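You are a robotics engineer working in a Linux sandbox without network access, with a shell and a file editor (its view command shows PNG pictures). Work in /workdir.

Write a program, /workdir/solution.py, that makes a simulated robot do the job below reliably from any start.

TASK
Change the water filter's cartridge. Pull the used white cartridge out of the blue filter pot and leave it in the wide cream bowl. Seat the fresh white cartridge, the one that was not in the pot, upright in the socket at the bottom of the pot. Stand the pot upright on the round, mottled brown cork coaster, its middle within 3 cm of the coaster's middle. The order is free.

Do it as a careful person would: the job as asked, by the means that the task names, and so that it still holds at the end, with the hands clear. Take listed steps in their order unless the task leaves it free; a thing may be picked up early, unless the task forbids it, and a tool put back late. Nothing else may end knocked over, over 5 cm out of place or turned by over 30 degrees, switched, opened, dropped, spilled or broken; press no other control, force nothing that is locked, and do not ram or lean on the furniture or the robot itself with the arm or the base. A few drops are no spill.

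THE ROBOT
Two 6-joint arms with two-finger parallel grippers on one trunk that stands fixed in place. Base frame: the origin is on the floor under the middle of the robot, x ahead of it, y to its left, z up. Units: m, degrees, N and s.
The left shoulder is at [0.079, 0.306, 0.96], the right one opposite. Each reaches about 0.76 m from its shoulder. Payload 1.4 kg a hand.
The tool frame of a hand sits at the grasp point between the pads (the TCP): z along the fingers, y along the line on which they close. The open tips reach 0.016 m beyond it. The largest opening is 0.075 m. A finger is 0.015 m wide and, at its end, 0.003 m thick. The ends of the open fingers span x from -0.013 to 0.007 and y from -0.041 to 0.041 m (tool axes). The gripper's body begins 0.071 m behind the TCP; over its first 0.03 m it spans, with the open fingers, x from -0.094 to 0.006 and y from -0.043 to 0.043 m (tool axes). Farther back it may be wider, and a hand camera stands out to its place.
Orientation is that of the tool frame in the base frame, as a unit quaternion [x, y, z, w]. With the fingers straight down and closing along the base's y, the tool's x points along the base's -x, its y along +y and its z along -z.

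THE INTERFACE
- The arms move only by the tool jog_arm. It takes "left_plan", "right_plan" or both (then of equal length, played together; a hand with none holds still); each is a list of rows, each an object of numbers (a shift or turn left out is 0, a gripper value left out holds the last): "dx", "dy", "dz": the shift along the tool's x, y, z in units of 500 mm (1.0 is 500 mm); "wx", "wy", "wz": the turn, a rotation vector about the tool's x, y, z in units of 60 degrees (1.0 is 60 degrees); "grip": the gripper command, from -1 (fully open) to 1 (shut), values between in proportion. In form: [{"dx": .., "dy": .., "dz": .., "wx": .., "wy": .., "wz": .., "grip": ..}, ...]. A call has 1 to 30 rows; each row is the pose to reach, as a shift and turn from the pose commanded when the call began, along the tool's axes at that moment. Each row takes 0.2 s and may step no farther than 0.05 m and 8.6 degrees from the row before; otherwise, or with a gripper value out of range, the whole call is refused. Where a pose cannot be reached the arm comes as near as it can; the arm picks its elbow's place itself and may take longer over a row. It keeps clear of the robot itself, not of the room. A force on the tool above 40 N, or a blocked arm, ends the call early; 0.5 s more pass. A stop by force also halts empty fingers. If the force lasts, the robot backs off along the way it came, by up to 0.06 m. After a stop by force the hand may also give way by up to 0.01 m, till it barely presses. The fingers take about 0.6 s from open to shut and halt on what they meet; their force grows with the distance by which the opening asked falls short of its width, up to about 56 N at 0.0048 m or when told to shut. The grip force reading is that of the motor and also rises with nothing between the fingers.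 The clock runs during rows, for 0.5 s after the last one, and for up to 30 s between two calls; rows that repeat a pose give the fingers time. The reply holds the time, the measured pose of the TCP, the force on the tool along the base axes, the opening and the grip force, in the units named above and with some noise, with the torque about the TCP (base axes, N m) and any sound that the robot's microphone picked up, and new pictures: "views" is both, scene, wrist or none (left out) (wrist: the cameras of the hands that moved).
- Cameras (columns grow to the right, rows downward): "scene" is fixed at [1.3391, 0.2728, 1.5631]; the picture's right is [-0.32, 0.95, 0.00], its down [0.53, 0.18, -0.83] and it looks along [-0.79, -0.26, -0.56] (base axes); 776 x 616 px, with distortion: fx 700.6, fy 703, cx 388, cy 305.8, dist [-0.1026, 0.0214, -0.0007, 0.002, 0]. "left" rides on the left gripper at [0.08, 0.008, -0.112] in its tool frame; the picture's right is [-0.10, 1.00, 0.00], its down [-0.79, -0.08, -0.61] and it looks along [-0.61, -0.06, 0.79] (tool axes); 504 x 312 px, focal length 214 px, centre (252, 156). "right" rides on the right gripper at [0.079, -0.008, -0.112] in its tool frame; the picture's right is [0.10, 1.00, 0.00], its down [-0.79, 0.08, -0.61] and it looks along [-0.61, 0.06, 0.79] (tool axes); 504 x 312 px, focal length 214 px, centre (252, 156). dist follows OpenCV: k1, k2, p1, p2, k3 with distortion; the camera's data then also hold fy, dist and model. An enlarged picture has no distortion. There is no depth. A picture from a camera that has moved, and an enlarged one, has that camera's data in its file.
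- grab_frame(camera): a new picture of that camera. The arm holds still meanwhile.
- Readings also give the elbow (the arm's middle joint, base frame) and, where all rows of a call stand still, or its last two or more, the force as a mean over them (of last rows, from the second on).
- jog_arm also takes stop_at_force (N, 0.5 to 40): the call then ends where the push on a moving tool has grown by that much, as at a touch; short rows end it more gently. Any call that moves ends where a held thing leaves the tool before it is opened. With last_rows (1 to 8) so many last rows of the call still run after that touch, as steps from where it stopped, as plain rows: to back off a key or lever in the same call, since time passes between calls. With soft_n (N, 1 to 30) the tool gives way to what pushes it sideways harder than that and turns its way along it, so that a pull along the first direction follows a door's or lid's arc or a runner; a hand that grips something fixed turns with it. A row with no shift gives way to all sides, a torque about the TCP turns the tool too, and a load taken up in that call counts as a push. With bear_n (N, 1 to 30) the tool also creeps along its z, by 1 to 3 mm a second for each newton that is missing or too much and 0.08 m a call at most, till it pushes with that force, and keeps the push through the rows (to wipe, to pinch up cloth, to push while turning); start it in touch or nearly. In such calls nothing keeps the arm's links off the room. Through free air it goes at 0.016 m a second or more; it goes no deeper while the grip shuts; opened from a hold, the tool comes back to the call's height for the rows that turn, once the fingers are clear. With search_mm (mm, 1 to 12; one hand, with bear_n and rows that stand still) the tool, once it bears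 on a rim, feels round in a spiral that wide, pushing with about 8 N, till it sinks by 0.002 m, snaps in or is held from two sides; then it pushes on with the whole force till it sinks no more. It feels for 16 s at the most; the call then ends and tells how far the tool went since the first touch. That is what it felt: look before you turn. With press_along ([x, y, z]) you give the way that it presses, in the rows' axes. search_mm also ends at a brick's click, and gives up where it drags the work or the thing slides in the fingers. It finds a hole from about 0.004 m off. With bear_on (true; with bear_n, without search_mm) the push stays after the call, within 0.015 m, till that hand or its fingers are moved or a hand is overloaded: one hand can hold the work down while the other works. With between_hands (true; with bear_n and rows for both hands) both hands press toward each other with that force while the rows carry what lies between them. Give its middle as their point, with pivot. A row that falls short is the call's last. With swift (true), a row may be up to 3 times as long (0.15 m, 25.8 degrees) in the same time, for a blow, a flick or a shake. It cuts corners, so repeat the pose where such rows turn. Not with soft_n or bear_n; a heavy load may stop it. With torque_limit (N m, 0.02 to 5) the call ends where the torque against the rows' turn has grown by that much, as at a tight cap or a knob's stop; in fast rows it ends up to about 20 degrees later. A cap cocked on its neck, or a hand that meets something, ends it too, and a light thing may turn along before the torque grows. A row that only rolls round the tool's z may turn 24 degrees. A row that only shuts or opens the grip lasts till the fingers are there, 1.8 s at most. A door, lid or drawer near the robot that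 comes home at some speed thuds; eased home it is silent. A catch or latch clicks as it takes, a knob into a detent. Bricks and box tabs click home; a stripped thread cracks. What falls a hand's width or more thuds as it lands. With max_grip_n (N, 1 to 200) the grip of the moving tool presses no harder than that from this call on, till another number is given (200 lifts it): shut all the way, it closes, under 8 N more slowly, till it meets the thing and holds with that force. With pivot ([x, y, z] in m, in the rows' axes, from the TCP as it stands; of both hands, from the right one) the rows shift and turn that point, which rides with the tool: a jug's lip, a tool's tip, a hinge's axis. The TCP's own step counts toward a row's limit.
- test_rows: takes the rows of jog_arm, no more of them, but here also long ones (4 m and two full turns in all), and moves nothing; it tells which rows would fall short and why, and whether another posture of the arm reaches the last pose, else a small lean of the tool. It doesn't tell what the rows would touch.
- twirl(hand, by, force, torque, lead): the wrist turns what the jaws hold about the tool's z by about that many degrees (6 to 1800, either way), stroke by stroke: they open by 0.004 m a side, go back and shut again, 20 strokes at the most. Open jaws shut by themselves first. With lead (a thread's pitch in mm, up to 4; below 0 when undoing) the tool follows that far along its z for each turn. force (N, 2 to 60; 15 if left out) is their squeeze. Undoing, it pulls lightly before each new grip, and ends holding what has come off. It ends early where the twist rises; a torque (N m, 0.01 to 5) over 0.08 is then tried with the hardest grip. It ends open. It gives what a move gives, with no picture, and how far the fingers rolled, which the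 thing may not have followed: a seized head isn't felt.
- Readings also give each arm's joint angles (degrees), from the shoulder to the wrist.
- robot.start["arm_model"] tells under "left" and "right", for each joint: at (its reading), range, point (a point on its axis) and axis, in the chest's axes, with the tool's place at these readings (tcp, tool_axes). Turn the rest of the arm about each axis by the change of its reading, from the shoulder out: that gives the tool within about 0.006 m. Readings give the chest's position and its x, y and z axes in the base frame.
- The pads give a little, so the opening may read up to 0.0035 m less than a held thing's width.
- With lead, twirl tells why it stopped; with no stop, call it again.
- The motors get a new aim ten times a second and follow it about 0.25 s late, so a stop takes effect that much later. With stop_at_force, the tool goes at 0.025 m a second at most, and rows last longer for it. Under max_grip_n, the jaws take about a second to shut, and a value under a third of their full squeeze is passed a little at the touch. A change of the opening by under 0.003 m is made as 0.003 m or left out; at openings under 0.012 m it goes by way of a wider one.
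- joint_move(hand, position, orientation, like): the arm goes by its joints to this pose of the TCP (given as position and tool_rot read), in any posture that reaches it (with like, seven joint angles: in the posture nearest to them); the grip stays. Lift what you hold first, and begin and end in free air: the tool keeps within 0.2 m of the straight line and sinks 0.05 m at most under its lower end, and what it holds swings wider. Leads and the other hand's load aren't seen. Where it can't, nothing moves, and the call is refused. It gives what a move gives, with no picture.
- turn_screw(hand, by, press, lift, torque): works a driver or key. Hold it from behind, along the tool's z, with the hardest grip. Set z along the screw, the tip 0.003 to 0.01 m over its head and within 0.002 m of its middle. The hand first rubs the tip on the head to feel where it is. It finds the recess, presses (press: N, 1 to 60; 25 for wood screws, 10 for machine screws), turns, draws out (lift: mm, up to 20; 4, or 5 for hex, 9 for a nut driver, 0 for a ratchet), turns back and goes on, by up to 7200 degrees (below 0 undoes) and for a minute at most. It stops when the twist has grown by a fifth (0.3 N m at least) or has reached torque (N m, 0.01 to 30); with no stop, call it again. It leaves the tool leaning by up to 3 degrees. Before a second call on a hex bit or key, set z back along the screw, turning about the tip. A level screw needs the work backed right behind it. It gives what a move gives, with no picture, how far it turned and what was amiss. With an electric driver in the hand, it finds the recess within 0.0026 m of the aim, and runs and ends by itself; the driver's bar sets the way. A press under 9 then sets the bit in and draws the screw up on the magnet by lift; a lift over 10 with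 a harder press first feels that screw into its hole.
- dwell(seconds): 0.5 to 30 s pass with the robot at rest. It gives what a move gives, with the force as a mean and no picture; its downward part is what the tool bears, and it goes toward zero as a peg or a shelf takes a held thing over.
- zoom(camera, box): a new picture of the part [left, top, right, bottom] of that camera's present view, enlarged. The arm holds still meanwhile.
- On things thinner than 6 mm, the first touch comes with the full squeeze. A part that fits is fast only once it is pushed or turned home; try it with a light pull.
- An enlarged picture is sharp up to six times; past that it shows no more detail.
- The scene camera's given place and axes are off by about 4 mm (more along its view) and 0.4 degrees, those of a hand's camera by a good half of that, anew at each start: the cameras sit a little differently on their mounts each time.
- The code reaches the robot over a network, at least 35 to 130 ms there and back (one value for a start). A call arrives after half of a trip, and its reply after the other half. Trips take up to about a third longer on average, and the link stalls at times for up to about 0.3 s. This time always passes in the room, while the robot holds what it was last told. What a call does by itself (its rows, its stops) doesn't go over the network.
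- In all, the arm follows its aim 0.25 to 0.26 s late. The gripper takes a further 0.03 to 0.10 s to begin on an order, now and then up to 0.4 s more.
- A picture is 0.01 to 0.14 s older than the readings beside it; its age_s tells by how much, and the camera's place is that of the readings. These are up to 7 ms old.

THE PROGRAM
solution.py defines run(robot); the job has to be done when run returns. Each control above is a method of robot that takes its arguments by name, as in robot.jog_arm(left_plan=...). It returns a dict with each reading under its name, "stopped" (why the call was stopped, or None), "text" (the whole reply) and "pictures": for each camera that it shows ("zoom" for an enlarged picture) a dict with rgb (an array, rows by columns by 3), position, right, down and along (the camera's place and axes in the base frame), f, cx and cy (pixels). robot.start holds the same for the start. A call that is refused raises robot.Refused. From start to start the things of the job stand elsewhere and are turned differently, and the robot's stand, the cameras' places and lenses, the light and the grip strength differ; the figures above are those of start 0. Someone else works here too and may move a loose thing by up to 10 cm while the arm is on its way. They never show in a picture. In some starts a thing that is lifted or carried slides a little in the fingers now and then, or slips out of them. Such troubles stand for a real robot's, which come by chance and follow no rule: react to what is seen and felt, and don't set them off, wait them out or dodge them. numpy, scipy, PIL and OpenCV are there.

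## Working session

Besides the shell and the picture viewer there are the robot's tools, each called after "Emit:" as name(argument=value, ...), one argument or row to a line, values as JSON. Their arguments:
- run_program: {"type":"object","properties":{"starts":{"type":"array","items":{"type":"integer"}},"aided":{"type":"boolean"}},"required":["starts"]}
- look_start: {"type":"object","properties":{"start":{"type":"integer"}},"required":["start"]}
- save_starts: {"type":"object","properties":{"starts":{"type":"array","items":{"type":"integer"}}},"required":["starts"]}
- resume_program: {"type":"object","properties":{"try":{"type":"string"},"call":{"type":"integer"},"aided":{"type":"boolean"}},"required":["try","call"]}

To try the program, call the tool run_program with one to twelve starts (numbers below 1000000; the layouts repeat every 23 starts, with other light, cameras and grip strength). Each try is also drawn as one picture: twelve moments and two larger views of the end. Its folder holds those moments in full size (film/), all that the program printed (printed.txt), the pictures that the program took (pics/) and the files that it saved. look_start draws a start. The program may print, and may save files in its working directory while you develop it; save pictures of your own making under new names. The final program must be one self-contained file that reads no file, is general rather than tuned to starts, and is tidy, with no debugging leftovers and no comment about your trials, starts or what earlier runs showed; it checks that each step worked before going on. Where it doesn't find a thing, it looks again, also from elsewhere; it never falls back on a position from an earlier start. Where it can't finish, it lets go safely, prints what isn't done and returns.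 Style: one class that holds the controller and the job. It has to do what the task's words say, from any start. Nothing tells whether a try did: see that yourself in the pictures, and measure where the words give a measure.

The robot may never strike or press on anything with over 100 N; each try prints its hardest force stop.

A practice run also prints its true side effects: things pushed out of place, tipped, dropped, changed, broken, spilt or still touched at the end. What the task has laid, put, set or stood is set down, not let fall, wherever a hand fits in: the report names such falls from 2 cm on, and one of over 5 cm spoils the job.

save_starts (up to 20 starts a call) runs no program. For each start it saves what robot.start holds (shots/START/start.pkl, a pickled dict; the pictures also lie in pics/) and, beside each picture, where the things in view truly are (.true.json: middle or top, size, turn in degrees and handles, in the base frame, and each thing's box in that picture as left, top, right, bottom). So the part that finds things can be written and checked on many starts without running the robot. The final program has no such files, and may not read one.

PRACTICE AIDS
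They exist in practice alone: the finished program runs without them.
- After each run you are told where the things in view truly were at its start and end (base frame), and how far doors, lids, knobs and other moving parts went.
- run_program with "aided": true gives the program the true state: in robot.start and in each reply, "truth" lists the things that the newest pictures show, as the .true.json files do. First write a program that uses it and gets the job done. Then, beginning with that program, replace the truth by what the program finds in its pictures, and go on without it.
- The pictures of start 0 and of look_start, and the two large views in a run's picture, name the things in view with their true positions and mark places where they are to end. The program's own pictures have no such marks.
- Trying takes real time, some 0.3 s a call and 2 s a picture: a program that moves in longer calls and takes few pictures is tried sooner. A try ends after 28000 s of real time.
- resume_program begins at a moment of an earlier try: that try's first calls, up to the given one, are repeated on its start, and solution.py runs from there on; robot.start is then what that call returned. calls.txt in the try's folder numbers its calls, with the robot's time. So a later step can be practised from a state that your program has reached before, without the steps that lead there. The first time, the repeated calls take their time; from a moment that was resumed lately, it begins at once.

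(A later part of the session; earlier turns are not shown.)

```bash
cd /workdir; ls; wc -l src/*; cat build.sh; cat src/a_head.py src/b_vision.py
```

```text
__pycache__
base_exp.py
build.sh
debug.py
dev.py
kin.py
lg.sh
mont.py
pics
prof.py
runs
shots
solution.py
src
start0
t1.py
t2.py
t3.py
t4.py
t5.py
t6.py
tmp
   52 src/a_head.py
  259 src/b_vision.py
  225 src/c_arm.py
   71 src/d_search.py
  246 src/e_control.py
  149 src/ee_look.py
  150 src/f_plan.py
  225 src/g_job.py
 1377 total
#!/bin/bash
# build.sh [final]
cd /workdir
if [ "$1" = final ]; then cat src/*.py > solution.py; else
{ cat src/*.py; echo; echo "_LOGGED = '''survey park travel sight sight_load sight_content align_scene locate pick lower release put carry_to lift relay move_pot discard_used seat_fresh plan_relay recover check_seated check_discarded find_fallen scan insert'''.split()"; cat debug.py; [ -n "$1" ] && cat "$1"; } > solution.py; fi
python3 -m py_compile solution.py && wc -l solution.py
"""Change the water filter's cartridge and stand the pot on the cork coaster.

All things are solids of revolution. They are found by fitting their outlines to the pictures:
roughly with the scene camera, then with the camera of the hand that is about to touch them.
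Lengths are in metres; angles are in degrees unless they are joint angles (radians).
"""
import itertools
from types import SimpleNamespace as Record

import cv2
import numpy as np
from scipy.spatial.transform import Rotation

UP = np.array([0.0, 0.0, 1.0])
HANDS = ("left", "right")
COUNTER_Z = 0.914

# A shape has an outer and an inner profile (heights, radii) and the edges that it shows.
# A ring is (radius, height, arc, cue), a side (radius, height, radius, height, cue);
# the cue tells how the picture changes across that edge, going outward.
POT = Record(
    radius=0.070, height=0.124,
    outer=([0.0, 0.012, 0.020, 0.124], [0.058, 0.0658, 0.0655, 0.0696]),
    inner=([0.018, 0.019, 0.124], [0.0, 0.061, 0.0657]),
    rings=[(0.0693, 0.1235, "far", "less blue"), (0.0657, 0.124, "all", "lighter"),
           (0.0658, 0.0115, "near", "less blue")],
    sides=[(0.0659, 0.030, 0.0695, 0.120, "less blue")])
CARTRIDGE = Record(
    radius=0.026, height=0.088,
    outer=([0.0, 0.060, 0.0601, 0.072, 0.077, 0.088], [0.020, 0.026, 0.006, 0.006, 0.009, 0.008]),
    inner=None,
    rings=[(0.0243, 0.060, "all", "lighter"), (0.020, 0.0, "near", "any"), (0.008, 0.088, "far", "any")],
    sides=[(0.020, 0.0, 0.026, 0.060, "any"), (0.009, 0.077, 0.008, 0.088, "any")])
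BOWL = Record(
    radius=0.158, height=0.067,
    outer=([0.0, 0.015, 0.035, 0.055, 0.067], [0.075, 0.110, 0.140, 0.154, 0.156]),
    inner=([0.006, 0.0061, 0.018, 0.035, 0.050, 0.067], [0.0, 0.075, 0.105, 0.130, 0.143, 0.151]),
    rings=[(0.157, 0.0665, "far", "any"), (0.158, 0.063, "near", "less warm")], sides=[])
COASTER = Record(
    radius=0.048, height=0.006, outer=([0.0, 0.006], [0.048, 0.048]), inner=None,
    rings=[(0.048, 0.006, "far", "less warm"), (0.048, 0.0, "near", "less warm")], sides=[])

SOCKET_FLOOR, SOCKET_TOP = 0.020, 0.036    # above the pot's foot
KNOB, WAIST = 0.082, 0.038                 # where the pads can take a cartridge, above its foot
LYING = 84.3                               # the lean of a cartridge that lies on its tapered side
FULL_OPENING, GRIP_OPENING = 0.075, 0.040
STANDOFF = 0.04                            # how far back along the fingers a hand stops before it closes in
CARRY, OVER_POT = 0.026, 0.145             # how high a foot is carried, and lifted to pass the pot's rim
UNFIT = 100.0                              # the cost of a pose that cannot be taken
SHAPES = {"pot": POT, "bowl": BOWL, "coaster": COASTER, "used": CARTRIDGE, "fresh": CARTRIDGE}
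TITLES = {"pot": "the pot", "bowl": "the bowl", "coaster": "the coaster",
          "used": "the used cartridge", "fresh": "the fresh cartridge"}


# ---------------------------------------------------------------- geometry

def unit(v):
    v = np.asarray(v, float)
    return v / np.maximum(np.linalg.norm(v, axis=-1, keepdims=True), 1e-12)


def turn(rotvec):
    return Rotation.from_rotvec(rotvec).as_matrix()


def rotvec(matrix):
    return Rotation.from_matrix(matrix).as_rotvec()


def nearest_rotation(matrix):
    u, _, vt = np.linalg.svd(matrix)
    return u @ vt


def angle_between(a, b):
    return float(np.degrees(np.arccos(np.clip(unit(a) @ unit(b), -1, 1))))


def turn_onto(a, b):
    """The smallest rotation that takes direction a to direction b."""
    return turn(unit(np.cross(a, b)) * np.radians(angle_between(a, b)))


def heading(azimuth):
    angle = np.radians(azimuth)
    return np.stack([np.cos(angle), np.sin(angle), 0 * angle], -1)


def flat_distance(a, b):
    return float(np.linalg.norm((np.asarray(a) - b)[:2]))


def body(shape, foot, axis=UP):
    """A shape placed with the middle of its foot at a point and its axis along a direction."""
    return Record(shape=shape, foot=np.array(foot, float), axis=unit(axis))


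def cylindrical(thing, points):
    """Distance from a thing's axis and height above its foot."""
    d = points - thing.foot
    height = d @ thing.axis
    return np.sqrt(np.maximum((d * d).sum(-1) - height ** 2, 0)), height


def inside(thing, points, shrink=0.0):
    radius, height = cylindrical(thing, points)
    shape = thing.shape
    solid = (height > shrink) & (height < shape.height - shrink)
    solid &= radius < np.interp(height, *shape.outer) - shrink
    if shape.inner:
        solid &= radius > np.interp(height, *shape.inner) - (height < shape.inner[0][0])
    return solid


# ---------------------------------------------------------------- pictures

def make_view(picture):
    axes = nearest_rotation(np.array([picture["right"], picture["down"], picture["along"]], float))
    rgb = np.asarray(picture["rgb"], np.float32)
    return Record(rgb=rgb, eye=np.array(picture["position"], float), axes=axes,
                  focal=np.array([picture["f"], picture.get("fy", picture["f"])]),
                  centre=np.array([picture["cx"], picture["cy"]]) - 0.5,
                  dist=picture.get("dist"), size=np.array(rgb.shape[1::-1]), slopes={},
                  mask=np.zeros(rgb.shape[:2], np.float32))


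def project(view, points):
    """Pixels of points; those behind or far beside the camera land outside the picture."""
    d = (np.asarray(points) - view.eye) @ view.axes.T
    x, y = (d[..., k] / np.maximum(d[..., 2], 1e-4) for k in (0, 1))
    if view.dist is not None:
        k1, k2, p1, p2, k3 = view.dist
        rr = np.minimum(x * x + y * y, 1.2)
        gain = 1 + rr * (k1 + rr * (k2 + rr * k3))
        x, y = (x * gain + 2 * p1 * x * y + p2 * (rr + 2 * x * x),
                y * gain + 2 * p2 * x * y + p1 * (rr + 2 * y * y))
    return np.stack([x, y], -1) * view.focal + view.centre


def pixels_per_metre(view, point):
    return view.focal[0] / max((point - view.eye) @ view.axes[2], 0.02)


def in_picture(view, pixels, margin=2):
    return ((pixels > margin) & (pixels < view.size - 1 - margin)).all(-1)


def sample(image, pixels):
    """Bilinear samples of an image, zero outside it."""
    flat = np.clip(pixels, -9, 9999).reshape(-1, 2).astype(np.float32)
    grid = np.pad(flat, ((0, 512 - len(flat) % 512), (0, 0))).reshape(-1, 512, 2)
    values = cv2.remap(image, grid, None, cv2.INTER_LINEAR)
    return values.reshape(-1, *image.shape[2:])[:len(flat)].reshape(pixels.shape[:-1] + image.shape[2:])


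def tones(view, blur):
    """Lightness, blueness and greenness on log scales, so that a colour cast only shifts them."""
    r, g, b = np.moveaxis(np.log(cv2.GaussianBlur(view.rgb, (0, 0), blur) + 14), -1, 0)
    return np.dstack([(r + g + b) / 3, b - r, g - (r + b) / 2])


def edge_strength(view, blur, pixels, normals, cues):
    """How plainly (0 to 1) the expected edge shows at pixels[i, ...] across normals[i]."""
    if blur not in view.slopes:
        image = tones(view, blur)
        gain = 2.5 * np.hypot(blur, 1.0) / 8
        view.slopes[blur] = [cv2.Sobel(image, -1, dx, 1 - dx, scale=gain) for dx in (1, 0)]
    gx, gy = (sample(g, pixels) for g in view.slopes[blur])
    nx, ny = (normals[:, k].reshape((-1,) + (1,) * (gx.ndim - 1)) for k in (0, 1))
    across, along = gx * nx + gy * ny, gy * nx - gx * ny
    strength = np.zeros(pixels.shape[:-1], np.float32)
    for cue in set(cues):
        pick = cues == cue
        if cue == "any":
            step, skew = (np.linalg.norm(g[pick], axis=-1) for g in (across, along))
        else:
            channel, sign = {"lighter": (0, 1), "darker": (0, -1), "less blue": (1, -1), "less warm": (1, 1)}[cue]
            step, skew = np.maximum(sign * across[pick][..., channel], 0), along[pick][..., channel]
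        strength[pick] = step / (step + 0.12) * step ** 2 / (step ** 2 + 2 * skew ** 2 + 1e-6)
    return strength


def outline(view, thing, others=(), count=48, whole=False):
    """Points on a thing's edges, their outward normals in the picture and their cues.

    Those that cannot be seen are left out; with whole, only those that the thing itself hides.
    """
    axis, shape = thing.axis, thing.shape
    distance, eye_height = cylindrical(thing, view.eye)
    front = unit(view.eye - thing.foot - eye_height * axis)
    side = np.cross(axis, front)
    points, tangents, inward, cues = [], [], [], []
    for radius, height, arc, cue in shape.rings:
        n = max(16, int(count * np.sqrt(radius / shape.radius)))
        angles = (np.arange(n) + 0.5) * 2 * np.pi / n
        nearness = np.cos(angles) - radius / max(distance, radius)
        if arc == "far" and eye_height < height:
            nearness = -nearness
        if arc == "all" and eye_height < height + 0.08 * distance:
            continue
        angles = angles[{"all": nearness < 9, "far": nearness < 0, "near": nearness > 0}[arc]]
        out = np.outer(np.cos(angles), front) + np.outer(np.sin(angles), side)
        points.append(thing.foot + height * axis + radius * out)
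        tangents.append(np.cross(axis, out))
        inward.append(-out)
        cues += [cue] * len(angles)
    for r0, h0, r1, h1, cue in shape.sides:
        cosine = (r0 + (r1 - r0) / (h1 - h0) * (eye_height - h0)) / max(distance, 1e-6)
        if abs(cosine) > 0.9:
            continue
        share = np.linspace(0.1, 0.9, max(3, int(count / 4 * (h1 - h0) / shape.height)))
        for sign in (-1, 1):
            out = cosine * front + sign * np.sqrt(1 - cosine ** 2) * side
            run = (h1 - h0) * axis + (r1 - r0) * out
            points.append(thing.foot + h0 * axis + r0 * out + np.outer(share, run))
            tangents.append(np.tile(unit(run), (len(share), 1)))
            inward.append(np.tile(-out, (len(share), 1)))
            cues += [cue] * len(share)
    if not points:
        return np.zeros((0, 3)), np.zeros((0, 2)), np.array(cues)
    points, tangents, inward = (np.vstack(a) for a in (points, tangents, inward))
    pixels = project(view, points)
    normals = unit(project(view, points + 1e-4 * tangents) - pixels)[:, ::-1] * [1, -1]
    normals *= -np.sign(((project(view, points + 1e-4 * inward) - pixels) * normals).sum(-1))[:, None]
    seen = in_sight(view.eye, points, [thing]) if whole else visible(view, points, [thing, *others])
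    return points[seen], normals[seen], np.array(cues)[seen]


def in_sight(eye, points, things):
    """Which points the things do not hide from an eye."""
    reach = np.minimum(np.linalg.norm(eye - points, axis=-1), 0.3)
    rays = points[:, None] + (unit(eye - points) * reach[:, None])[:, None] * np.linspace(0.01, 1, 120)[:, None]
    seen = np.ones(len(points), bool)
    for thing in things:
        seen &= ~inside(thing, rays, 0.0007).any(1)
    return seen


def visible(view, points, things):
    """Which points lie in the picture and are hidden neither by the things nor by the view's mask."""
    pixels = project(view, points)
    return in_picture(view, pixels) & (sample(view.mask, pixels) < 0.5) & in_sight(view.eye, points, things)


def middle(thing):
    return thing.foot + thing.axis * thing.shape.height / 2


def slide_to_edges(view, thing, others, span):
    """Shift a thing across and along the line of sight, up to span, to where its outline fits best."""
    scale = pixels_per_metre(view, middle(thing))
    step = max(1.5, span * scale / 16)
    ticks = np.arange(-16, 17) * step
    ticks = ticks[np.abs(ticks) <= span * scale + 1]
    shifts = np.stack(np.meshgrid(ticks, ticks), -1).reshape(-1, 2)
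    sight = middle(thing) - view.eye
    best = (-1.0, thing)
    for depth in (0.0, -0.4 * span, 0.4 * span):
        trial = body(thing.shape, thing.foot + depth * unit(sight), thing.axis)
        points, normals, cues = outline(view, trial, others)
        if len(points) < 8:
            continue
        pixels = project(view, points)[:, None] + shifts
        scores = edge_strength(view, round(0.7 * step, 0), pixels, normals, cues).mean(0)
        scores *= 1 - 0.1 * (shifts ** 2).sum(1) / (span * scale) ** 2
        k = np.argmax(scores)
        if scores[k] > best[0]:
            best = (scores[k], body(thing.shape, trial.foot + shifts[k] / scale @ view.axes[:2], thing.axis))
    return best[1]


def fit(view, guess, others=(), span=0.02, shift_spread=(0.02, 0.02, 0.02), lean_spread=5.0):
    """Fit a thing's pose to the edges of a picture, near a guess that is trusted as the spreads say.

    The result also tells the share of its outline that the picture bears out (support)
    and the number of outline points in view (count).
    """
    thing = slide_to_edges(view, guess, others, span) if span else guess
    scale = pixels_per_metre(view, middle(thing))
    prior = 1 / np.r_[shift_spread, [np.radians(lean_spread)] * 3] ** 2
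    fine = max(0.35, 0.0002 * scale)
    support, count = 0.0, 0
    for width in (0.006, 0.004, 0.003, 0.002, 0.0015, 0.0015):
        width = max(2.5, width * scale * max(1.0, thing.shape.radius / 0.06))
        points, normals, cues = outline(view, thing, others, 96)
        count = len(points)
        if count < 12:
            support = 0.0
            break
        pixels = project(view, points)
        offsets = np.linspace(-width, width, 41)
        strength = edge_strength(view, max(0.7, round(width / 6)),
                                 pixels[:, None] + offsets[:, None] * normals[:, None], normals, cues)
        peak = np.argmax(strength * (1 - 0.3 * (offsets / width) ** 2), axis=1)
        top = strength[np.arange(count), peak]
        crest = np.maximum(strength - 0.85 * top[:, None], 0) * (np.abs(np.arange(41) - peak[:, None]) < 9) + 1e-9
        found = (crest * offsets).sum(1) / crest.sum(1)
        weight = np.clip((top - 0.08) / 0.3, 0, 1)
        shifting = np.stack([((project(view, points + 1e-4 * e) - pixels) * normals).sum(1) / 1e-4
                             for e in np.eye(3)], 1)
        slope = np.hstack([shifting, np.cross(points - middle(thing), shifting)])
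        so_far = np.r_[middle(thing) - middle(guess), np.cross(guess.axis, thing.axis)]
        change = np.zeros(6)
        for tolerance in (width, width / 2, width / 4, width / 4):
            w = weight / (1 + ((found - slope @ change) / tolerance) ** 2) ** 2 / (4 * fine) ** 2
            change = np.linalg.solve(slope.T @ (slope * w[:, None]) + np.diag(prior),
                                     slope.T @ (w * found) - prior * so_far)
        axis = turn(change[3:]) @ thing.axis
        thing = body(thing.shape, middle(thing) + change[:3] - axis * thing.shape.height / 2, axis)
        support = float(np.mean((top > 0.15) & (np.abs(found - slope @ change) < width / 2.5)))
    return Record(**vars(body(thing.shape, thing.foot, thing.axis)), support=support, count=count)
```

```bash
cd /workdir; cat src/c_arm.py src/d_search.py
```

```text
# ---------------------------------------------------------------- arms

def make_arm(model, chest, camera, tool_position, tool_axes):
    """Link lengths, joint limits and the camera's housing of one arm.

    Its joint angles are: azimuth, rise of the upper arm, bend of the elbow, bend of the wrist,
    sideways swing of the hand and roll.
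    """
    base, shoulder, _, elbow, wrist, swing, roll = np.array(model["point"]) + chest
    axes = nearest_rotation(np.array(model["tool_axes"]).T)
    tcp = np.array(model["tcp"]) + chest
    hinge = roll + axes[:, 2] * ((swing - roll) @ axes[:, 2])
    corners = np.array(list(itertools.product((-0.011, 0.011), (-0.011, 0.011), (-0.024, -0.002))))
    arm = Record(base=np.r_[base[:2], shoulder[2]], offset=flat_distance(shoulder, base),
                 upper=np.linalg.norm(elbow - shoulder), fore=np.linalg.norm(wrist - elbow),
                 link=np.linalg.norm(hinge - wrist), hinge=axes.T @ (hinge - tcp),
                 camera=(camera.eye + corners @ camera.axes - tool_position) @ tool_axes)
    joints, _ = solve_joints(arm, tcp, axes)
    travel = np.radians(np.delete(np.array(model["range"]) - np.array(model["at"])[:, None], 2, axis=0))
    out = heading(np.degrees(joints[0]))
    senses = np.sign([model["axis"][0][2], -1, 1, 1, np.dot(model["axis"][5], out), model["axis"][6] @ axes[:, 2]])
    arm.limits = np.sort(joints[:, None] + senses[:, None] * travel, axis=1)
    return arm


def solve_joints(arm, position, axes):
    """Joint angles for tool poses, and how much farther the arm could stretch."""
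    hinge = position + axes @ arm.hinge - arm.base
    azimuth = np.arctan2(hinge[..., 1], hinge[..., 0])
    out = heading(np.degrees(azimuth))
    x, z = axes[..., 0], axes[..., 2]
    pitch = np.arctan2(z[..., 2], (z * out).sum(-1))
    swing = np.arcsin(np.clip((z * np.cross(UP, out)).sum(-1), -1, 1))
    far = (hinge * out).sum(-1) - arm.offset - arm.link * np.cos(pitch)
    high = hinge[..., 2] - arm.link * np.sin(pitch)
    stretch = np.hypot(far, high)
    bend = np.arccos(np.clip((stretch ** 2 - arm.upper ** 2 - arm.fore ** 2) / (2 * arm.upper * arm.fore), -1, 1))
    rise = np.arctan2(high, far) + np.arctan2(arm.fore * np.sin(bend), arm.upper + arm.fore * np.cos(bend))
    level_x = np.sin(pitch)[..., None] * out - np.cos(pitch)[..., None] * UP
    roll = np.arctan2((x * np.cross(z, level_x)).sum(-1), (x * level_x).sum(-1))
    return np.stack([azimuth, rise, bend, rise - bend - pitch, swing, roll], -1), arm.upper + arm.fore - stretch


def solve_pose(arm, joints):
    """The tool's position and axes for joint angles, and the shoulder, elbow, wrist and hinge."""
    azimuth, rise, bend, wrist, swing, roll = (joints[..., k, None] for k in range(6))
    out = heading(np.degrees(azimuth[..., 0]))
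    pitch = rise - bend - wrist
    points = [arm.base + arm.offset * out]
    for length, angle in ((arm.upper, rise), (arm.fore, rise - bend), (arm.link, pitch)):
        points.append(points[-1] + length * (np.cos(angle) * out + np.sin(angle) * UP))
    z = np.cos(swing) * (np.cos(pitch) * out + np.sin(pitch) * UP) + np.sin(swing) * np.cross(UP, out)
    level_x = np.sin(pitch) * out - np.cos(pitch) * UP
    x = np.cos(roll) * level_x + np.sin(roll) * np.cross(z, level_x)
    axes = np.stack([x, np.cross(z, x), z], -1)
    return points[-1] - axes @ arm.hinge, axes, np.stack(points, -2)


def azimuth_of(arm, point):
    d = np.asarray(point) - arm.base
    return np.degrees(np.arctan2(d[..., 1], d[..., 0]))


def tool_axes(azimuth, tilt, roll=0.0):
    """Tool axes with the fingers tilted from straight down toward an azimuth, then rolled."""
    angles = np.stack(np.broadcast_arrays(azimuth, 180.0 - np.asarray(tilt), roll), -1)
    return Rotation.from_euler("ZYZ", angles, degrees=True).as_matrix()


def stance(azimuth, lean=0.0, spin=0.0):
    """A thing's forward, left and up axes: facing an azimuth, its foot swung forward by lean, then spun."""
    angles = np.stack(np.broadcast_arrays(azimuth, -np.asarray(lean), spin), -1)
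    return Rotation.from_euler("ZYZ", angles, degrees=True).as_matrix()


def upright(thing):
    return thing.axis[2] > 0.9


def foot_azimuth(thing):
    """The direction in which the foot of a leaning or lying thing points."""
    return np.degrees(np.arctan2(-thing.axis[1], -thing.axis[0]))


def lying(centre, azimuth, level=COUNTER_Z):
    """A cartridge that lies on a level surface with its middle over a point."""
    axis = stance(azimuth, LYING)[:, 2]
    foot = centre[:2] - axis[:2] * CARTRIDGE.height / 2
    return body(CARTRIDGE, [*foot, level + CARTRIDGE.outer[1][0]], axis)


def rested(seen, like):
    """A measured thing, put right so that it stands or lies as another does, on the same surface."""
    if upright(like):
        return body(like.shape, [*seen.foot[:2], like.foot[2]])
    return lying(middle(seen), foot_azimuth(seen), like.foot[2] - CARTRIDGE.outer[1][0])


def moved(thing, position, axes):
    """A thing given in a tool's frame, in the base frame."""
    return body(thing.shape, position + axes @ thing.foot, axes @ thing.axis)


def in_tool_frame(thing, position, axes):
    return body(thing.shape, (thing.foot - position) @ axes, thing.axis @ axes)


def as_gripped(thing, position, axes):
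    """A thing in the tool's frame once the pads have shut; they square a cartridge up with themselves."""
    load = in_tool_frame(thing, position, axes)
    if thing.shape is CARTRIDGE:
        height, axis = -load.foot @ load.axis, unit(load.axis * [1, 0, 1])
        load = body(CARTRIDGE, (load.foot + height * load.axis) * [1, 0, 1] - height * axis, axis)
    return load


def opening_for(load):
    """How wide the fingers open to let go of a load."""
    return FULL_OPENING if -load.foot @ load.axis < (KNOB + WAIST) / 2 else GRIP_OPENING


def tool_for(load, foot, frame):
    """Tool poses that put a load's foot at a point, in a stance; the pads close along its left axis."""
    left = unit([0, 1, 0] - load.axis[1] * load.axis)
    axes = frame @ np.array([np.cross(left, load.axis), left, load.axis])
    return foot - axes @ load.foot, axes


def grid(*values):
    """All combinations of the values, as one flat array for each argument."""
    return [a.ravel() for a in np.meshgrid(*values, indexing="ij")]


def tightness(room, ample):
    """A cost that grows from zero as room falls short of ample, and is UNFIT when there is none."""
    return np.clip(1 - room / ample, 0, 1) ** 2 + UNFIT * (room <= 0)


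def straight(start, end):
    """Tool poses, close together, along a straight line."""
    shift, twist = end[0] - start[0], rotvec(end[1] @ start[1].T)
    count = int(max(np.linalg.norm(shift) / 0.008, np.linalg.norm(twist) / 0.03)) + 2
    share = np.linspace(0, 1, count)[:, None]
    return start[0] + share * shift, turn(share * twist) @ start[1]


def joined(paths):
    return tuple(np.concatenate(part) for part in zip(*paths))


def paced(path, step):
    """Poses along a path, one for each row: at most step apart, and closer at both ends."""
    positions, axes = path
    twists = rotvec(axes[1:] @ np.swapaxes(axes[:-1], 1, 2))
    rows = np.maximum(np.linalg.norm(np.diff(positions, axis=0), axis=1) / step,
                      np.linalg.norm(twists, axis=1) / min(0.11, 4 * step))
    done = np.r_[0, np.cumsum(rows + 1e-9)]
    count = int(np.ceil(done[-1])) + 2 * (done[-1] > 2)
    speed = np.minimum(1, np.minimum(np.arange(1, count + 1), np.arange(count, 0, -1)) / 3)
    index = np.interp(np.cumsum(speed) / speed.sum() * done[-1], done, np.arange(len(done)))
    k = np.minimum(index.astype(int), len(twists) - 1)
    share = (index - k)[:, None]
    return positions[k] + share * (positions[k + 1] - positions[k]), turn(share * twists[k]) @ axes[k]


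def hand_balls(arm, opening):
    """Balls (x, y, z, radius in the tool frame) that cover the hand; the first four are the fingers' ends."""
    half = opening / 2
    balls = [(x, sign * (half + y), z, radius) for x, y, z, radius in
             ((-0.002, 0.002, 0.008, 0.008), (-0.006, 0.005, -0.010, 0.011), (-0.009, 0.009, -0.030, 0.014),
              (-0.010, 0.014, -0.055, 0.016), (-0.040, 0.012, -0.055, 0.016)) for sign in (-1, 1)]
    balls += [(x, y, -0.087, 0.019) for x in (-0.013, -0.045, -0.078) for y in (-0.028, 0.0, 0.028)]
    balls += [(arm.hinge[0], 0.0, z, 0.033) for z in (-0.12, -0.15)]
    housing = arm.camera.mean(0)
    balls += [(*(housing + share * (np.array([-0.02, 0.0, -0.135]) - housing)), 0.007) for share in (0.25, 0.5, 0.75)]
    return np.array(balls + [(*corner, 0.001) for corner in arm.camera])


def arm_balls(arm, position, axes, opening):
    """Centres and radii of balls that cover the hand and the links at tool poses."""
    balls = hand_balls(arm, opening)
    chain = solve_pose(arm, solve_joints(arm, position, axes)[0])[2]
    links = [chain[..., k, :] * (1 - share) + chain[..., k + 1, :] * share + (k == 1) * 0.015 * UP
             for k, n in enumerate((6, 7, 2)) for share in np.arange(1, n + 1) / n]
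    centres = np.concatenate([position[..., None, :] + balls[:, :3] @ np.swapaxes(axes, -1, -2),
                              np.stack(links, -2)], -2)
    return centres, np.r_[balls[:, 3], np.full(len(links), 0.038)]


def gap(thing, points, hollow=False):
    """Distance of points from a thing, below zero inside it. A pot counts as filled unless hollow."""
    radius, height = cylindrical(thing, points)
    shape = thing.shape
    if shape is BOWL:
        depth = height - np.interp(radius, shape.inner[1][1:], shape.inner[0][1:])
        near_rim = np.hypot(radius - 0.154, height - 0.063) - 0.005
        return np.where(radius < 0.154, np.minimum(0.8 * depth, near_rim),
                        np.where(height < 0.063, radius - shape.radius, near_rim))
    beside, above = radius - shape.radius, np.abs(height - shape.height / 2) - shape.height / 2
    if hollow:
        beside = np.maximum(beside, np.interp(height, *shape.inner) - radius)
    return np.where(np.maximum(beside, above) > 0, np.hypot(np.maximum(beside, 0), np.maximum(above, 0)),
                    np.maximum(beside, above))


def surface_points(thing):
    """Points round a thing at each height of its profile."""
    first = unit(np.cross(thing.axis, [0.3, 0.9, 0.1]))
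    angles = np.linspace(0, 2 * np.pi, 12, endpoint=False)
    ring = np.outer(np.cos(angles), first) + np.outer(np.sin(angles), np.cross(thing.axis, first))
    return np.vstack([thing.foot + height * thing.axis + radius * ring for height, radius in zip(*thing.shape.outer)])


def paint_mask(view, centres=(), radii=(), things=()):
    """Mark the parts of a view that balls and things hide."""
    mask = view.mask
    for centre, radius in zip(centres, radii):
        if (centre - view.eye) @ view.axes[2] > 0.05:
            pixel = np.clip(project(view, centre), -9999, 9999)
            cv2.circle(mask, tuple(int(c) for c in pixel), int(radius * pixels_per_metre(view, centre)) + 1, 1.0, -1)
    for thing in things:
        corners = np.clip(project(view, surface_points(thing)), -9999, 9999).astype(np.int32)
        cv2.fillConvexPoly(mask, cv2.convexHull(corners), 1.0)


# ---------------------------------------------------------------- searching a whole picture

def circle(radius, height, count=12):
    return radius * heading(np.arange(count) * 360 / count) + height * UP


def counter_tone(view, things):
    """The counter's lightness, blueness and greenness, taken from round things that stand on it."""
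    points = np.vstack([thing.foot * [1, 1, 0] + circle(thing.shape.radius + 0.04, COUNTER_Z, 60) for thing in things])
    points = points[visible(view, points, things)]
    return np.median(sample(tones(view, 2.0), project(view, points)), axis=0) if len(points) else None


def colour_score(view, image, shape, feet, axis):
    """How well (0 to 1) the colours at each foot suit the shape; image holds tones less the counter's."""
    def seen(offsets):
        pixels = project(view, feet + offsets[:, None])
        weight = in_picture(view, pixels) * (1 - sample(view.mask, pixels))
        return sample(image, pixels), weight / (weight.sum(0) + 0.5)

    def mean(offsets):
        values, weight = seen(offsets)
        return (values * weight[..., None]).sum(0).T

    if shape is BOWL:
        values, weight = seen(np.vstack([circle(0.12, 0.04, 16), circle(0.06, 0.02, 8)]))
        cream = (np.abs(values[..., 0]) < 0.6) & (values[..., 1] < -0.03) & (values[..., 1] > -0.45)
        return np.clip((weight * cream).sum(0) / 0.8, 0, 1)
    values, weight = seen(circle(shape.radius + 0.016 + 0.03 * (axis[2] < 0.9), 0.0, 16) * [1, 1, 0])
    bare = (weight * (np.abs(values[..., 1]) < 0.13) * (np.abs(values[..., 0]) < 0.55)).sum(0)
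    on_counter = np.clip(bare / 0.6, 0, 1)
    if shape is COASTER:
        _, blue, _ = mean(np.vstack([circle(0.042, 0.006, 16), circle(0.025, 0.006, 8)]))
        return on_counter * np.clip(-blue / 0.3, 0, 1)
    light, blue, _ = mean(np.outer([0.02, 0.03, 0.04], axis))
    white = np.clip(2 - np.abs(blue) / 0.15, 0, 1) * np.clip((light + 0.9) / 0.4, 0, 1)
    if axis[2] < 0.9:
        return on_counter * white
    mesh, blue, _ = mean(circle(0.016, 0.06))
    return on_counter * white * np.clip(-mesh / 0.3, 0, 1) * np.clip(2 - np.abs(blue) / 0.2, 0, 1)


def search(view, shape, tone=None, axis=UP, height=COUNTER_Z, area=((0.2, 1.1), (-0.8, 0.7)), keep=3):
    """The likeliest places of a shape within an area of the counter, as (score, thing), best first."""
    ticks = np.arange(-12, 13) * 0.004
    offsets = np.stack(np.meshgrid(ticks, ticks, [0.0]), -1).reshape(-1, 3)
    image = None if tone is None else tones(view, 1.0) - tone
    feet, scores = [], []
    for x, y in itertools.product(*(np.arange(low + 0.05, high + 0.049, 0.1) for low, high in area)):
        thing = body(shape, [x, y, height], axis)
        if not in_picture(view, project(view, middle(thing)), -0.1 * pixels_per_metre(view, middle(thing))):
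            continue
        points, normals, cues = outline(view, thing, count=32, whole=True)
        pixels = project(view, points[:, None] + offsets)
        open_view = in_picture(view, pixels) * (1 - sample(view.mask, pixels))
        score = (edge_strength(view, 1.5, pixels, normals, cues) * open_view).sum(0)
        score /= 0.7 * open_view.sum(0) + 0.3 * len(points)
        if image is not None:
            score *= colour_score(view, image, shape, thing.foot + offsets, axis)
        feet.append(thing.foot + offsets)
        scores.append(score)
    found = []
    if feet:
        feet, scores = np.vstack(feet), np.concatenate(scores)
        for _ in range(keep):
            k = np.argmax(scores)
            found.append((float(scores[k]), body(shape, feet[k], axis)))
            scores[np.linalg.norm(feet - feet[k], axis=1) < 0.04] = 0
    return found
```

```bash
cd /workdir; cat src/e_control.py
```

```text
class CartridgeChange:
    """The controller and the job. A step that goes wrong raises RuntimeError and is planned anew."""

    def __init__(self, robot):
        self.robot = robot
        self.reading = robot.start
        self.scene = make_view(robot.start["pictures"]["scene"])
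        self.scene_shift = np.zeros(3)
        self.arms, self.lenses = {}, {}
        for hand in HANDS:
            position, axes = self.read_pose(hand)
            lens = make_view(robot.start["pictures"][hand])
            self.arms[hand] = make_arm(robot.start["arm_model"][hand], np.array(robot.start["chest position"]),
                                       lens, position, axes)
            lens.eye, lens.axes = (lens.eye - position) @ axes, lens.axes @ axes
            self.lenses[hand] = lens
        self.aims = {hand: self.read_pose(hand) for hand in HANDS}
        # How far each hand truly hangs below its reading, and how it is turned about its outward and left axes.
        self.droop = {hand: Record(drop=0.005, twist=np.radians([0.0, 1.0, 0.0])) for hand in HANDS}
        self.things = {}      # where things were last seen or left
        self.astray = {}      # where things were before they went missing
        self.ground = []      # points of the counter that things have stood on
        self.held = None
        self.troubles = 0
        self.chance = np.random.default_rng(0)

    # ------------------------------------------------------------ what is known

    def read_pose(self, hand):
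        return (np.array(self.reading[hand + "_position"]),
                Rotation.from_quat(self.reading[hand + "_tool_rot"]).as_matrix())

    def with_droop(self, hand, position, axes, sign=1):
        """The true pose for a read one; with sign -1 the reverse."""
        droop = self.droop[hand]
        twist = stance(azimuth_of(self.arms[hand], position)) @ droop.twist
        return position - sign * droop.drop * UP, turn(sign * twist) @ axes

    def pose(self, hand):
        return self.with_droop(hand, *self.read_pose(hand))

    def width(self, hand):
        return self.reading[hand + "_width"]

    def load(self, hand):
        return self.held.load if self.held and self.held.hand == hand else None

    def carried(self):
        """The held thing in the base frame."""
        return moved(self.held.load, *self.pose(self.held.hand))

    def others(self, *names):
        """All things that lie about, but for the named ones."""
        names += (self.held.name,) if self.held else ()
        if "pot" in names:
            names += tuple(self.contents("pot"))
        return [thing for name, thing in self.things.items() if name not in names]

    def in_view(self, *names):
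        """The things that could hide the named ones."""
        things = {**self.things, **({self.held.name: self.carried()} if self.held else {})}
        return [thing for name, thing in things.items() if name not in names]

    def contents(self, vessel):
        """The names of the cartridges that are in the pot or the bowl."""
        if vessel not in self.things or vessel not in ("pot", "bowl"):
            return []
        return [name for name in ("used", "fresh") if name in self.things
                and flat_distance(middle(self.things[name]), self.things[vessel].foot) < SHAPES[vessel].radius - 0.01]

    def place(self, name, thing):
        """Note a thing's new pose; what is in it goes along."""
        for content in self.contents(name):
            self.things[content].foot += thing.foot - self.things[name].foot
        self.things[name] = body(thing.shape, thing.foot, thing.axis)
        self.astray.pop(name, None)

    def lose(self, name):
        self.astray[name] = self.things.pop(name)

    def on_coaster(self):
        return ("pot" in self.things and "coaster" in self.things
                and flat_distance(self.things["pot"].foot, self.things["coaster"].foot) < 0.02)

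    def seated(self, name):
        if name not in self.contents("pot"):
            return False
        offset = self.things[name].foot - self.things["pot"].foot - SOCKET_FLOOR * UP
        return abs(offset[2]) < 0.008 and np.hypot(*offset[:2]) < 0.01 and angle_between(self.things[name].axis, UP) < 9

    # ------------------------------------------------------------ what is possible

    def clearance(self, hand, pose, things, opening, load=None, hollow=False):
        """The least distance of an arm and its load from the counter and the things, for each pose."""
        points, radii = arm_balls(self.arms[hand], *pose, opening)
        if load is not None:
            extra = pose[0][..., None, :] + surface_points(load) @ np.swapaxes(pose[1], -1, -2)
            points, radii = np.concatenate([points, extra], -2), np.r_[radii, np.zeros(extra.shape[-2])]
        room = (points[..., 2] - radii).min(-1) - COUNTER_Z
        for thing in things:
            room = np.minimum(room, (gap(thing, points, hollow and thing.shape is POT) - radii).min(-1))
        return room

    def reach_cost(self, hand, pose):
        arm = self.arms[hand]
        joints, slack = solve_joints(arm, *self.with_droop(hand, *pose, -1))
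        spare = np.minimum(joints - arm.limits[:, 0], arm.limits[:, 1] - joints).min(-1)
        return tightness(slack, 0.02) + tightness(spare, np.radians(7))

    def pose_cost(self, hand, poses, things, opening, load=None, hollow=False):
        """For each pose: zero if it is easy, more near the arm's limits or near things, UNFIT beyond."""
        cost = self.reach_cost(hand, poses)
        ok = cost < UNFIT
        if ok.any():
            room = self.clearance(hand, (poses[0][ok], poses[1][ok]), things, opening, load, hollow)
            cost[ok] += tightness(room, 0.015)
        return cost

    def variety(self, count):
        """Small costs by chance, so that what went wrong is not tried in just the same way again."""
        return 0.15 * min(self.troubles, 5) * self.chance.random(count)

    # ------------------------------------------------------------ moving

    def send(self, hand, rows, aim):
        """Play rows that end at an aim; raises if they are stopped or the held thing is lost."""
        self.reading = self.robot.jog_arm(**{hand + "_plan": rows})
        stopped = self.reading["stopped"]
        self.aims[hand] = self.read_pose(hand) if stopped else aim
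        if self.held and self.held.hand == hand and self.width(hand) < 0.4 * self.held.width:
            name, thing, self.held = self.held.name, self.carried(), None
            self.place(name, thing)
            self.lose(name)
            raise RuntimeError(f"{TITLES[name]} slipped out of the fingers")
        if stopped:
            raise RuntimeError(stopped)

    def follow(self, hand, path, step, relax=False):
        """Play a path from the present pose on.

        The soft joints trail their aim. That lead is kept, or with relax given up along the way.
        """
        positions, axes = paced(self.with_droop(hand, *path, -1), step)
        (position, frame), (aim, aim_axes) = self.read_pose(hand), self.aims[hand]
        relax = relax or np.linalg.norm(aim - position) > 0.06
        if relax and len(positions) < 4:
            positions, axes = (np.concatenate([part, [part[-1]] * 3]) for part in (positions, axes))
        share = np.linspace(1, 0 if relax else 1, len(positions) + 1)[1:, None]
        positions, axes = positions + share * (aim - position), turn(share * rotvec(aim_axes @ frame.T)) @ axes
        for first in range(0, len(positions), 29):
            part, (aim, aim_axes) = slice(first, first + 29), self.aims[hand]
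            values = np.hstack([(positions[part] - aim) @ aim_axes / 0.5,
                                np.degrees(rotvec(aim_axes.T @ axes[part])) / 60])
            rows = [dict(zip(("dx", "dy", "dz", "wx", "wy", "wz"), row)) for row in values.tolist()]
            self.send(hand, rows + rows[-1:], (positions[part][-1], axes[part][-1]))

    def miss(self, hand, goal):
        """How far the grasp point, or the foot of a held cartridge, is from where a pose would have it."""
        (position, axes), load = self.pose(hand), self.load(hand)
        point = load.foot if load is not None and load.shape is CARTRIDGE else np.zeros(3)
        return position - goal[0] + (axes - goal[1]) @ point

    def line(self, hand, goal, step=0.015, within=0.004, tries=4):
        """Go straight to a pose, and make up for what the soft joints leave short."""
        for _ in range(tries):
            if np.linalg.norm(self.miss(hand, goal)) < within:
                break
            self.follow(hand, straight(self.pose(hand), goal), step)

    def shift(self, hand, offset, step=0.012):
        position, axes = self.pose(hand)
        self.follow(hand, straight((position, axes), (position + offset, axes)), step)

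    def routes(self, hand, start, goal, level):
        """Ways between two poses: straight, round the side, over the top and, unless level, by the joints."""
        arm = self.arms[hand]
        routes = [straight(start, goal)]
        side = np.cross(UP, unit((goal[0] - start[0]) * [1, 1, 0]))
        half = tuple(part[len(part) // 2] for part in routes[0])
        for offset in (-0.12, -0.06, 0.06, 0.12):
            via = (half[0] + offset * side, half[1])
            routes.append(joined([straight(start, via), straight(via, goal)]))
        for height in (0.0, 0.04, 0.08, 0.14):
            top = max(start[0][2], goal[0][2]) + height
            stops = [start, *((np.r_[pose[0][:2], top], pose[1]) for pose in (start, goal)), goal]
            routes.append(joined(map(straight, stops, stops[1:])))
        if not level:
            ends = [solve_joints(arm, *self.with_droop(hand, *pose, -1))[0] for pose in (start, goal)]
            vias = [[[], [q + [0, 0.2, 0, 0, 0, 0]], [q + [0, 0.45, 0, 0, 0, 0]],
                     [q + [0, 0.3, 0, 0, 0, 0], np.r_[q[0], 1.85, 1.4, 1.1, 0, 0]]] for q in ends]
            for out, back in itertools.product(*vias):
                stops = [ends[0], *out, *back[::-1], ends[1]]
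                joints = np.vstack([np.linspace(a, b, int(np.abs(b - a).max() / 0.02) + 2)
                                    for a, b in zip(stops, stops[1:])])
                routes.append(self.with_droop(hand, *solve_pose(arm, joints)[:2]))
        return routes

    def travel(self, hand, goal, step=0.03):
        """Go to a pose by the shortest way that keeps clear of things; the pot is kept level."""
        load = self.load(hand)
        level = load is not None and load.shape is POT
        routes = self.routes(hand, self.pose(hand), goal, level)
        things = self.others(*(["coaster"] if load is None or level else []))
        costs = []
        for route in routes:
            room = self.clearance(hand, route, things, self.width(hand), load)
            covered = np.r_[0, np.cumsum(np.linalg.norm(np.diff(route[0], axis=0), axis=1))]
            wanted = np.minimum(np.minimum(room[0] + 0.15 * covered, room[-1] + 0.15 * (covered[-1] - covered)), 0.03)
            reach = self.reach_cost(hand, route)
            costs.append(covered[-1] + 40 * np.max(wanted - room) + 0.2 * (reach.max() - max(reach[0], reach[-1]))
                         + UNFIT * (room.min() < min(0.002, room[0] - 0.002, room[-1] - 0.002)))
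        if min(costs) > UNFIT / 10:
            raise RuntimeError(f"there is no clear way for the {hand} hand")
        self.follow(hand, routes[int(np.argmin(costs))], step, relax=load is None)
        self.line(hand, goal, within=0.008, tries=3)

    def set_opening(self, hand, opening):
        if abs(self.width(hand) - opening) > 0.004:
            self.send(hand, [{"grip": 1 - 2 * opening / FULL_OPENING}] * 3, self.aims[hand])

    def raise_hands(self):
        """Bring hands that hang beside the counter straight up."""
        for hand in HANDS:
            position, _ = self.pose(hand)
            if position[2] < COUNTER_Z + 0.06:
                self.shift(hand, (COUNTER_Z + 0.07 - position[2]) * UP, 0.03)

    def park(self, hand, elsewhere=False):
        """Fold an arm outward, where it hides the least from the scene camera."""
        arm = self.arms[hand]
        azimuths = np.sign(arm.base[1]) * np.array([25.0, 50.0, 75.0, 100.0, 120.0])
        poses = arm.base * [1, 1, 0] + 0.27 * heading(azimuths) + 1.13 * UP, tool_axes(azimuths, 40.0)
        marks = [surface_points(thing) for thing in self.things.values()]
        x, y = grid(np.arange(0.35, 0.9, 0.05), np.arange(-0.5, 0.4, 0.05))
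        marks.append(np.stack([x, y, 0 * x + COUNTER_Z], -1))
        centres, radii = arm_balls(arm, *poses, self.width(hand))
        costs = np.abs(azimuths) / 2000 + self.pose_cost(hand, poses, self.others(), self.width(hand))
        for points in marks:
            beside = np.cross((centres - self.scene.eye)[:, :, None], unit(points - self.scene.eye))
            costs += (np.linalg.norm(beside, axis=-1) < radii[:, None] + 0.02).any(1).mean(-1)
        present = np.linalg.norm(poses[0] - self.pose(hand)[0], axis=1) < 0.03
        k = np.argmin(costs + (UNFIT if elsewhere else -0.05) * present)
        if not present[k]:
            self.travel(hand, (poses[0][k], poses[1][k]))
```

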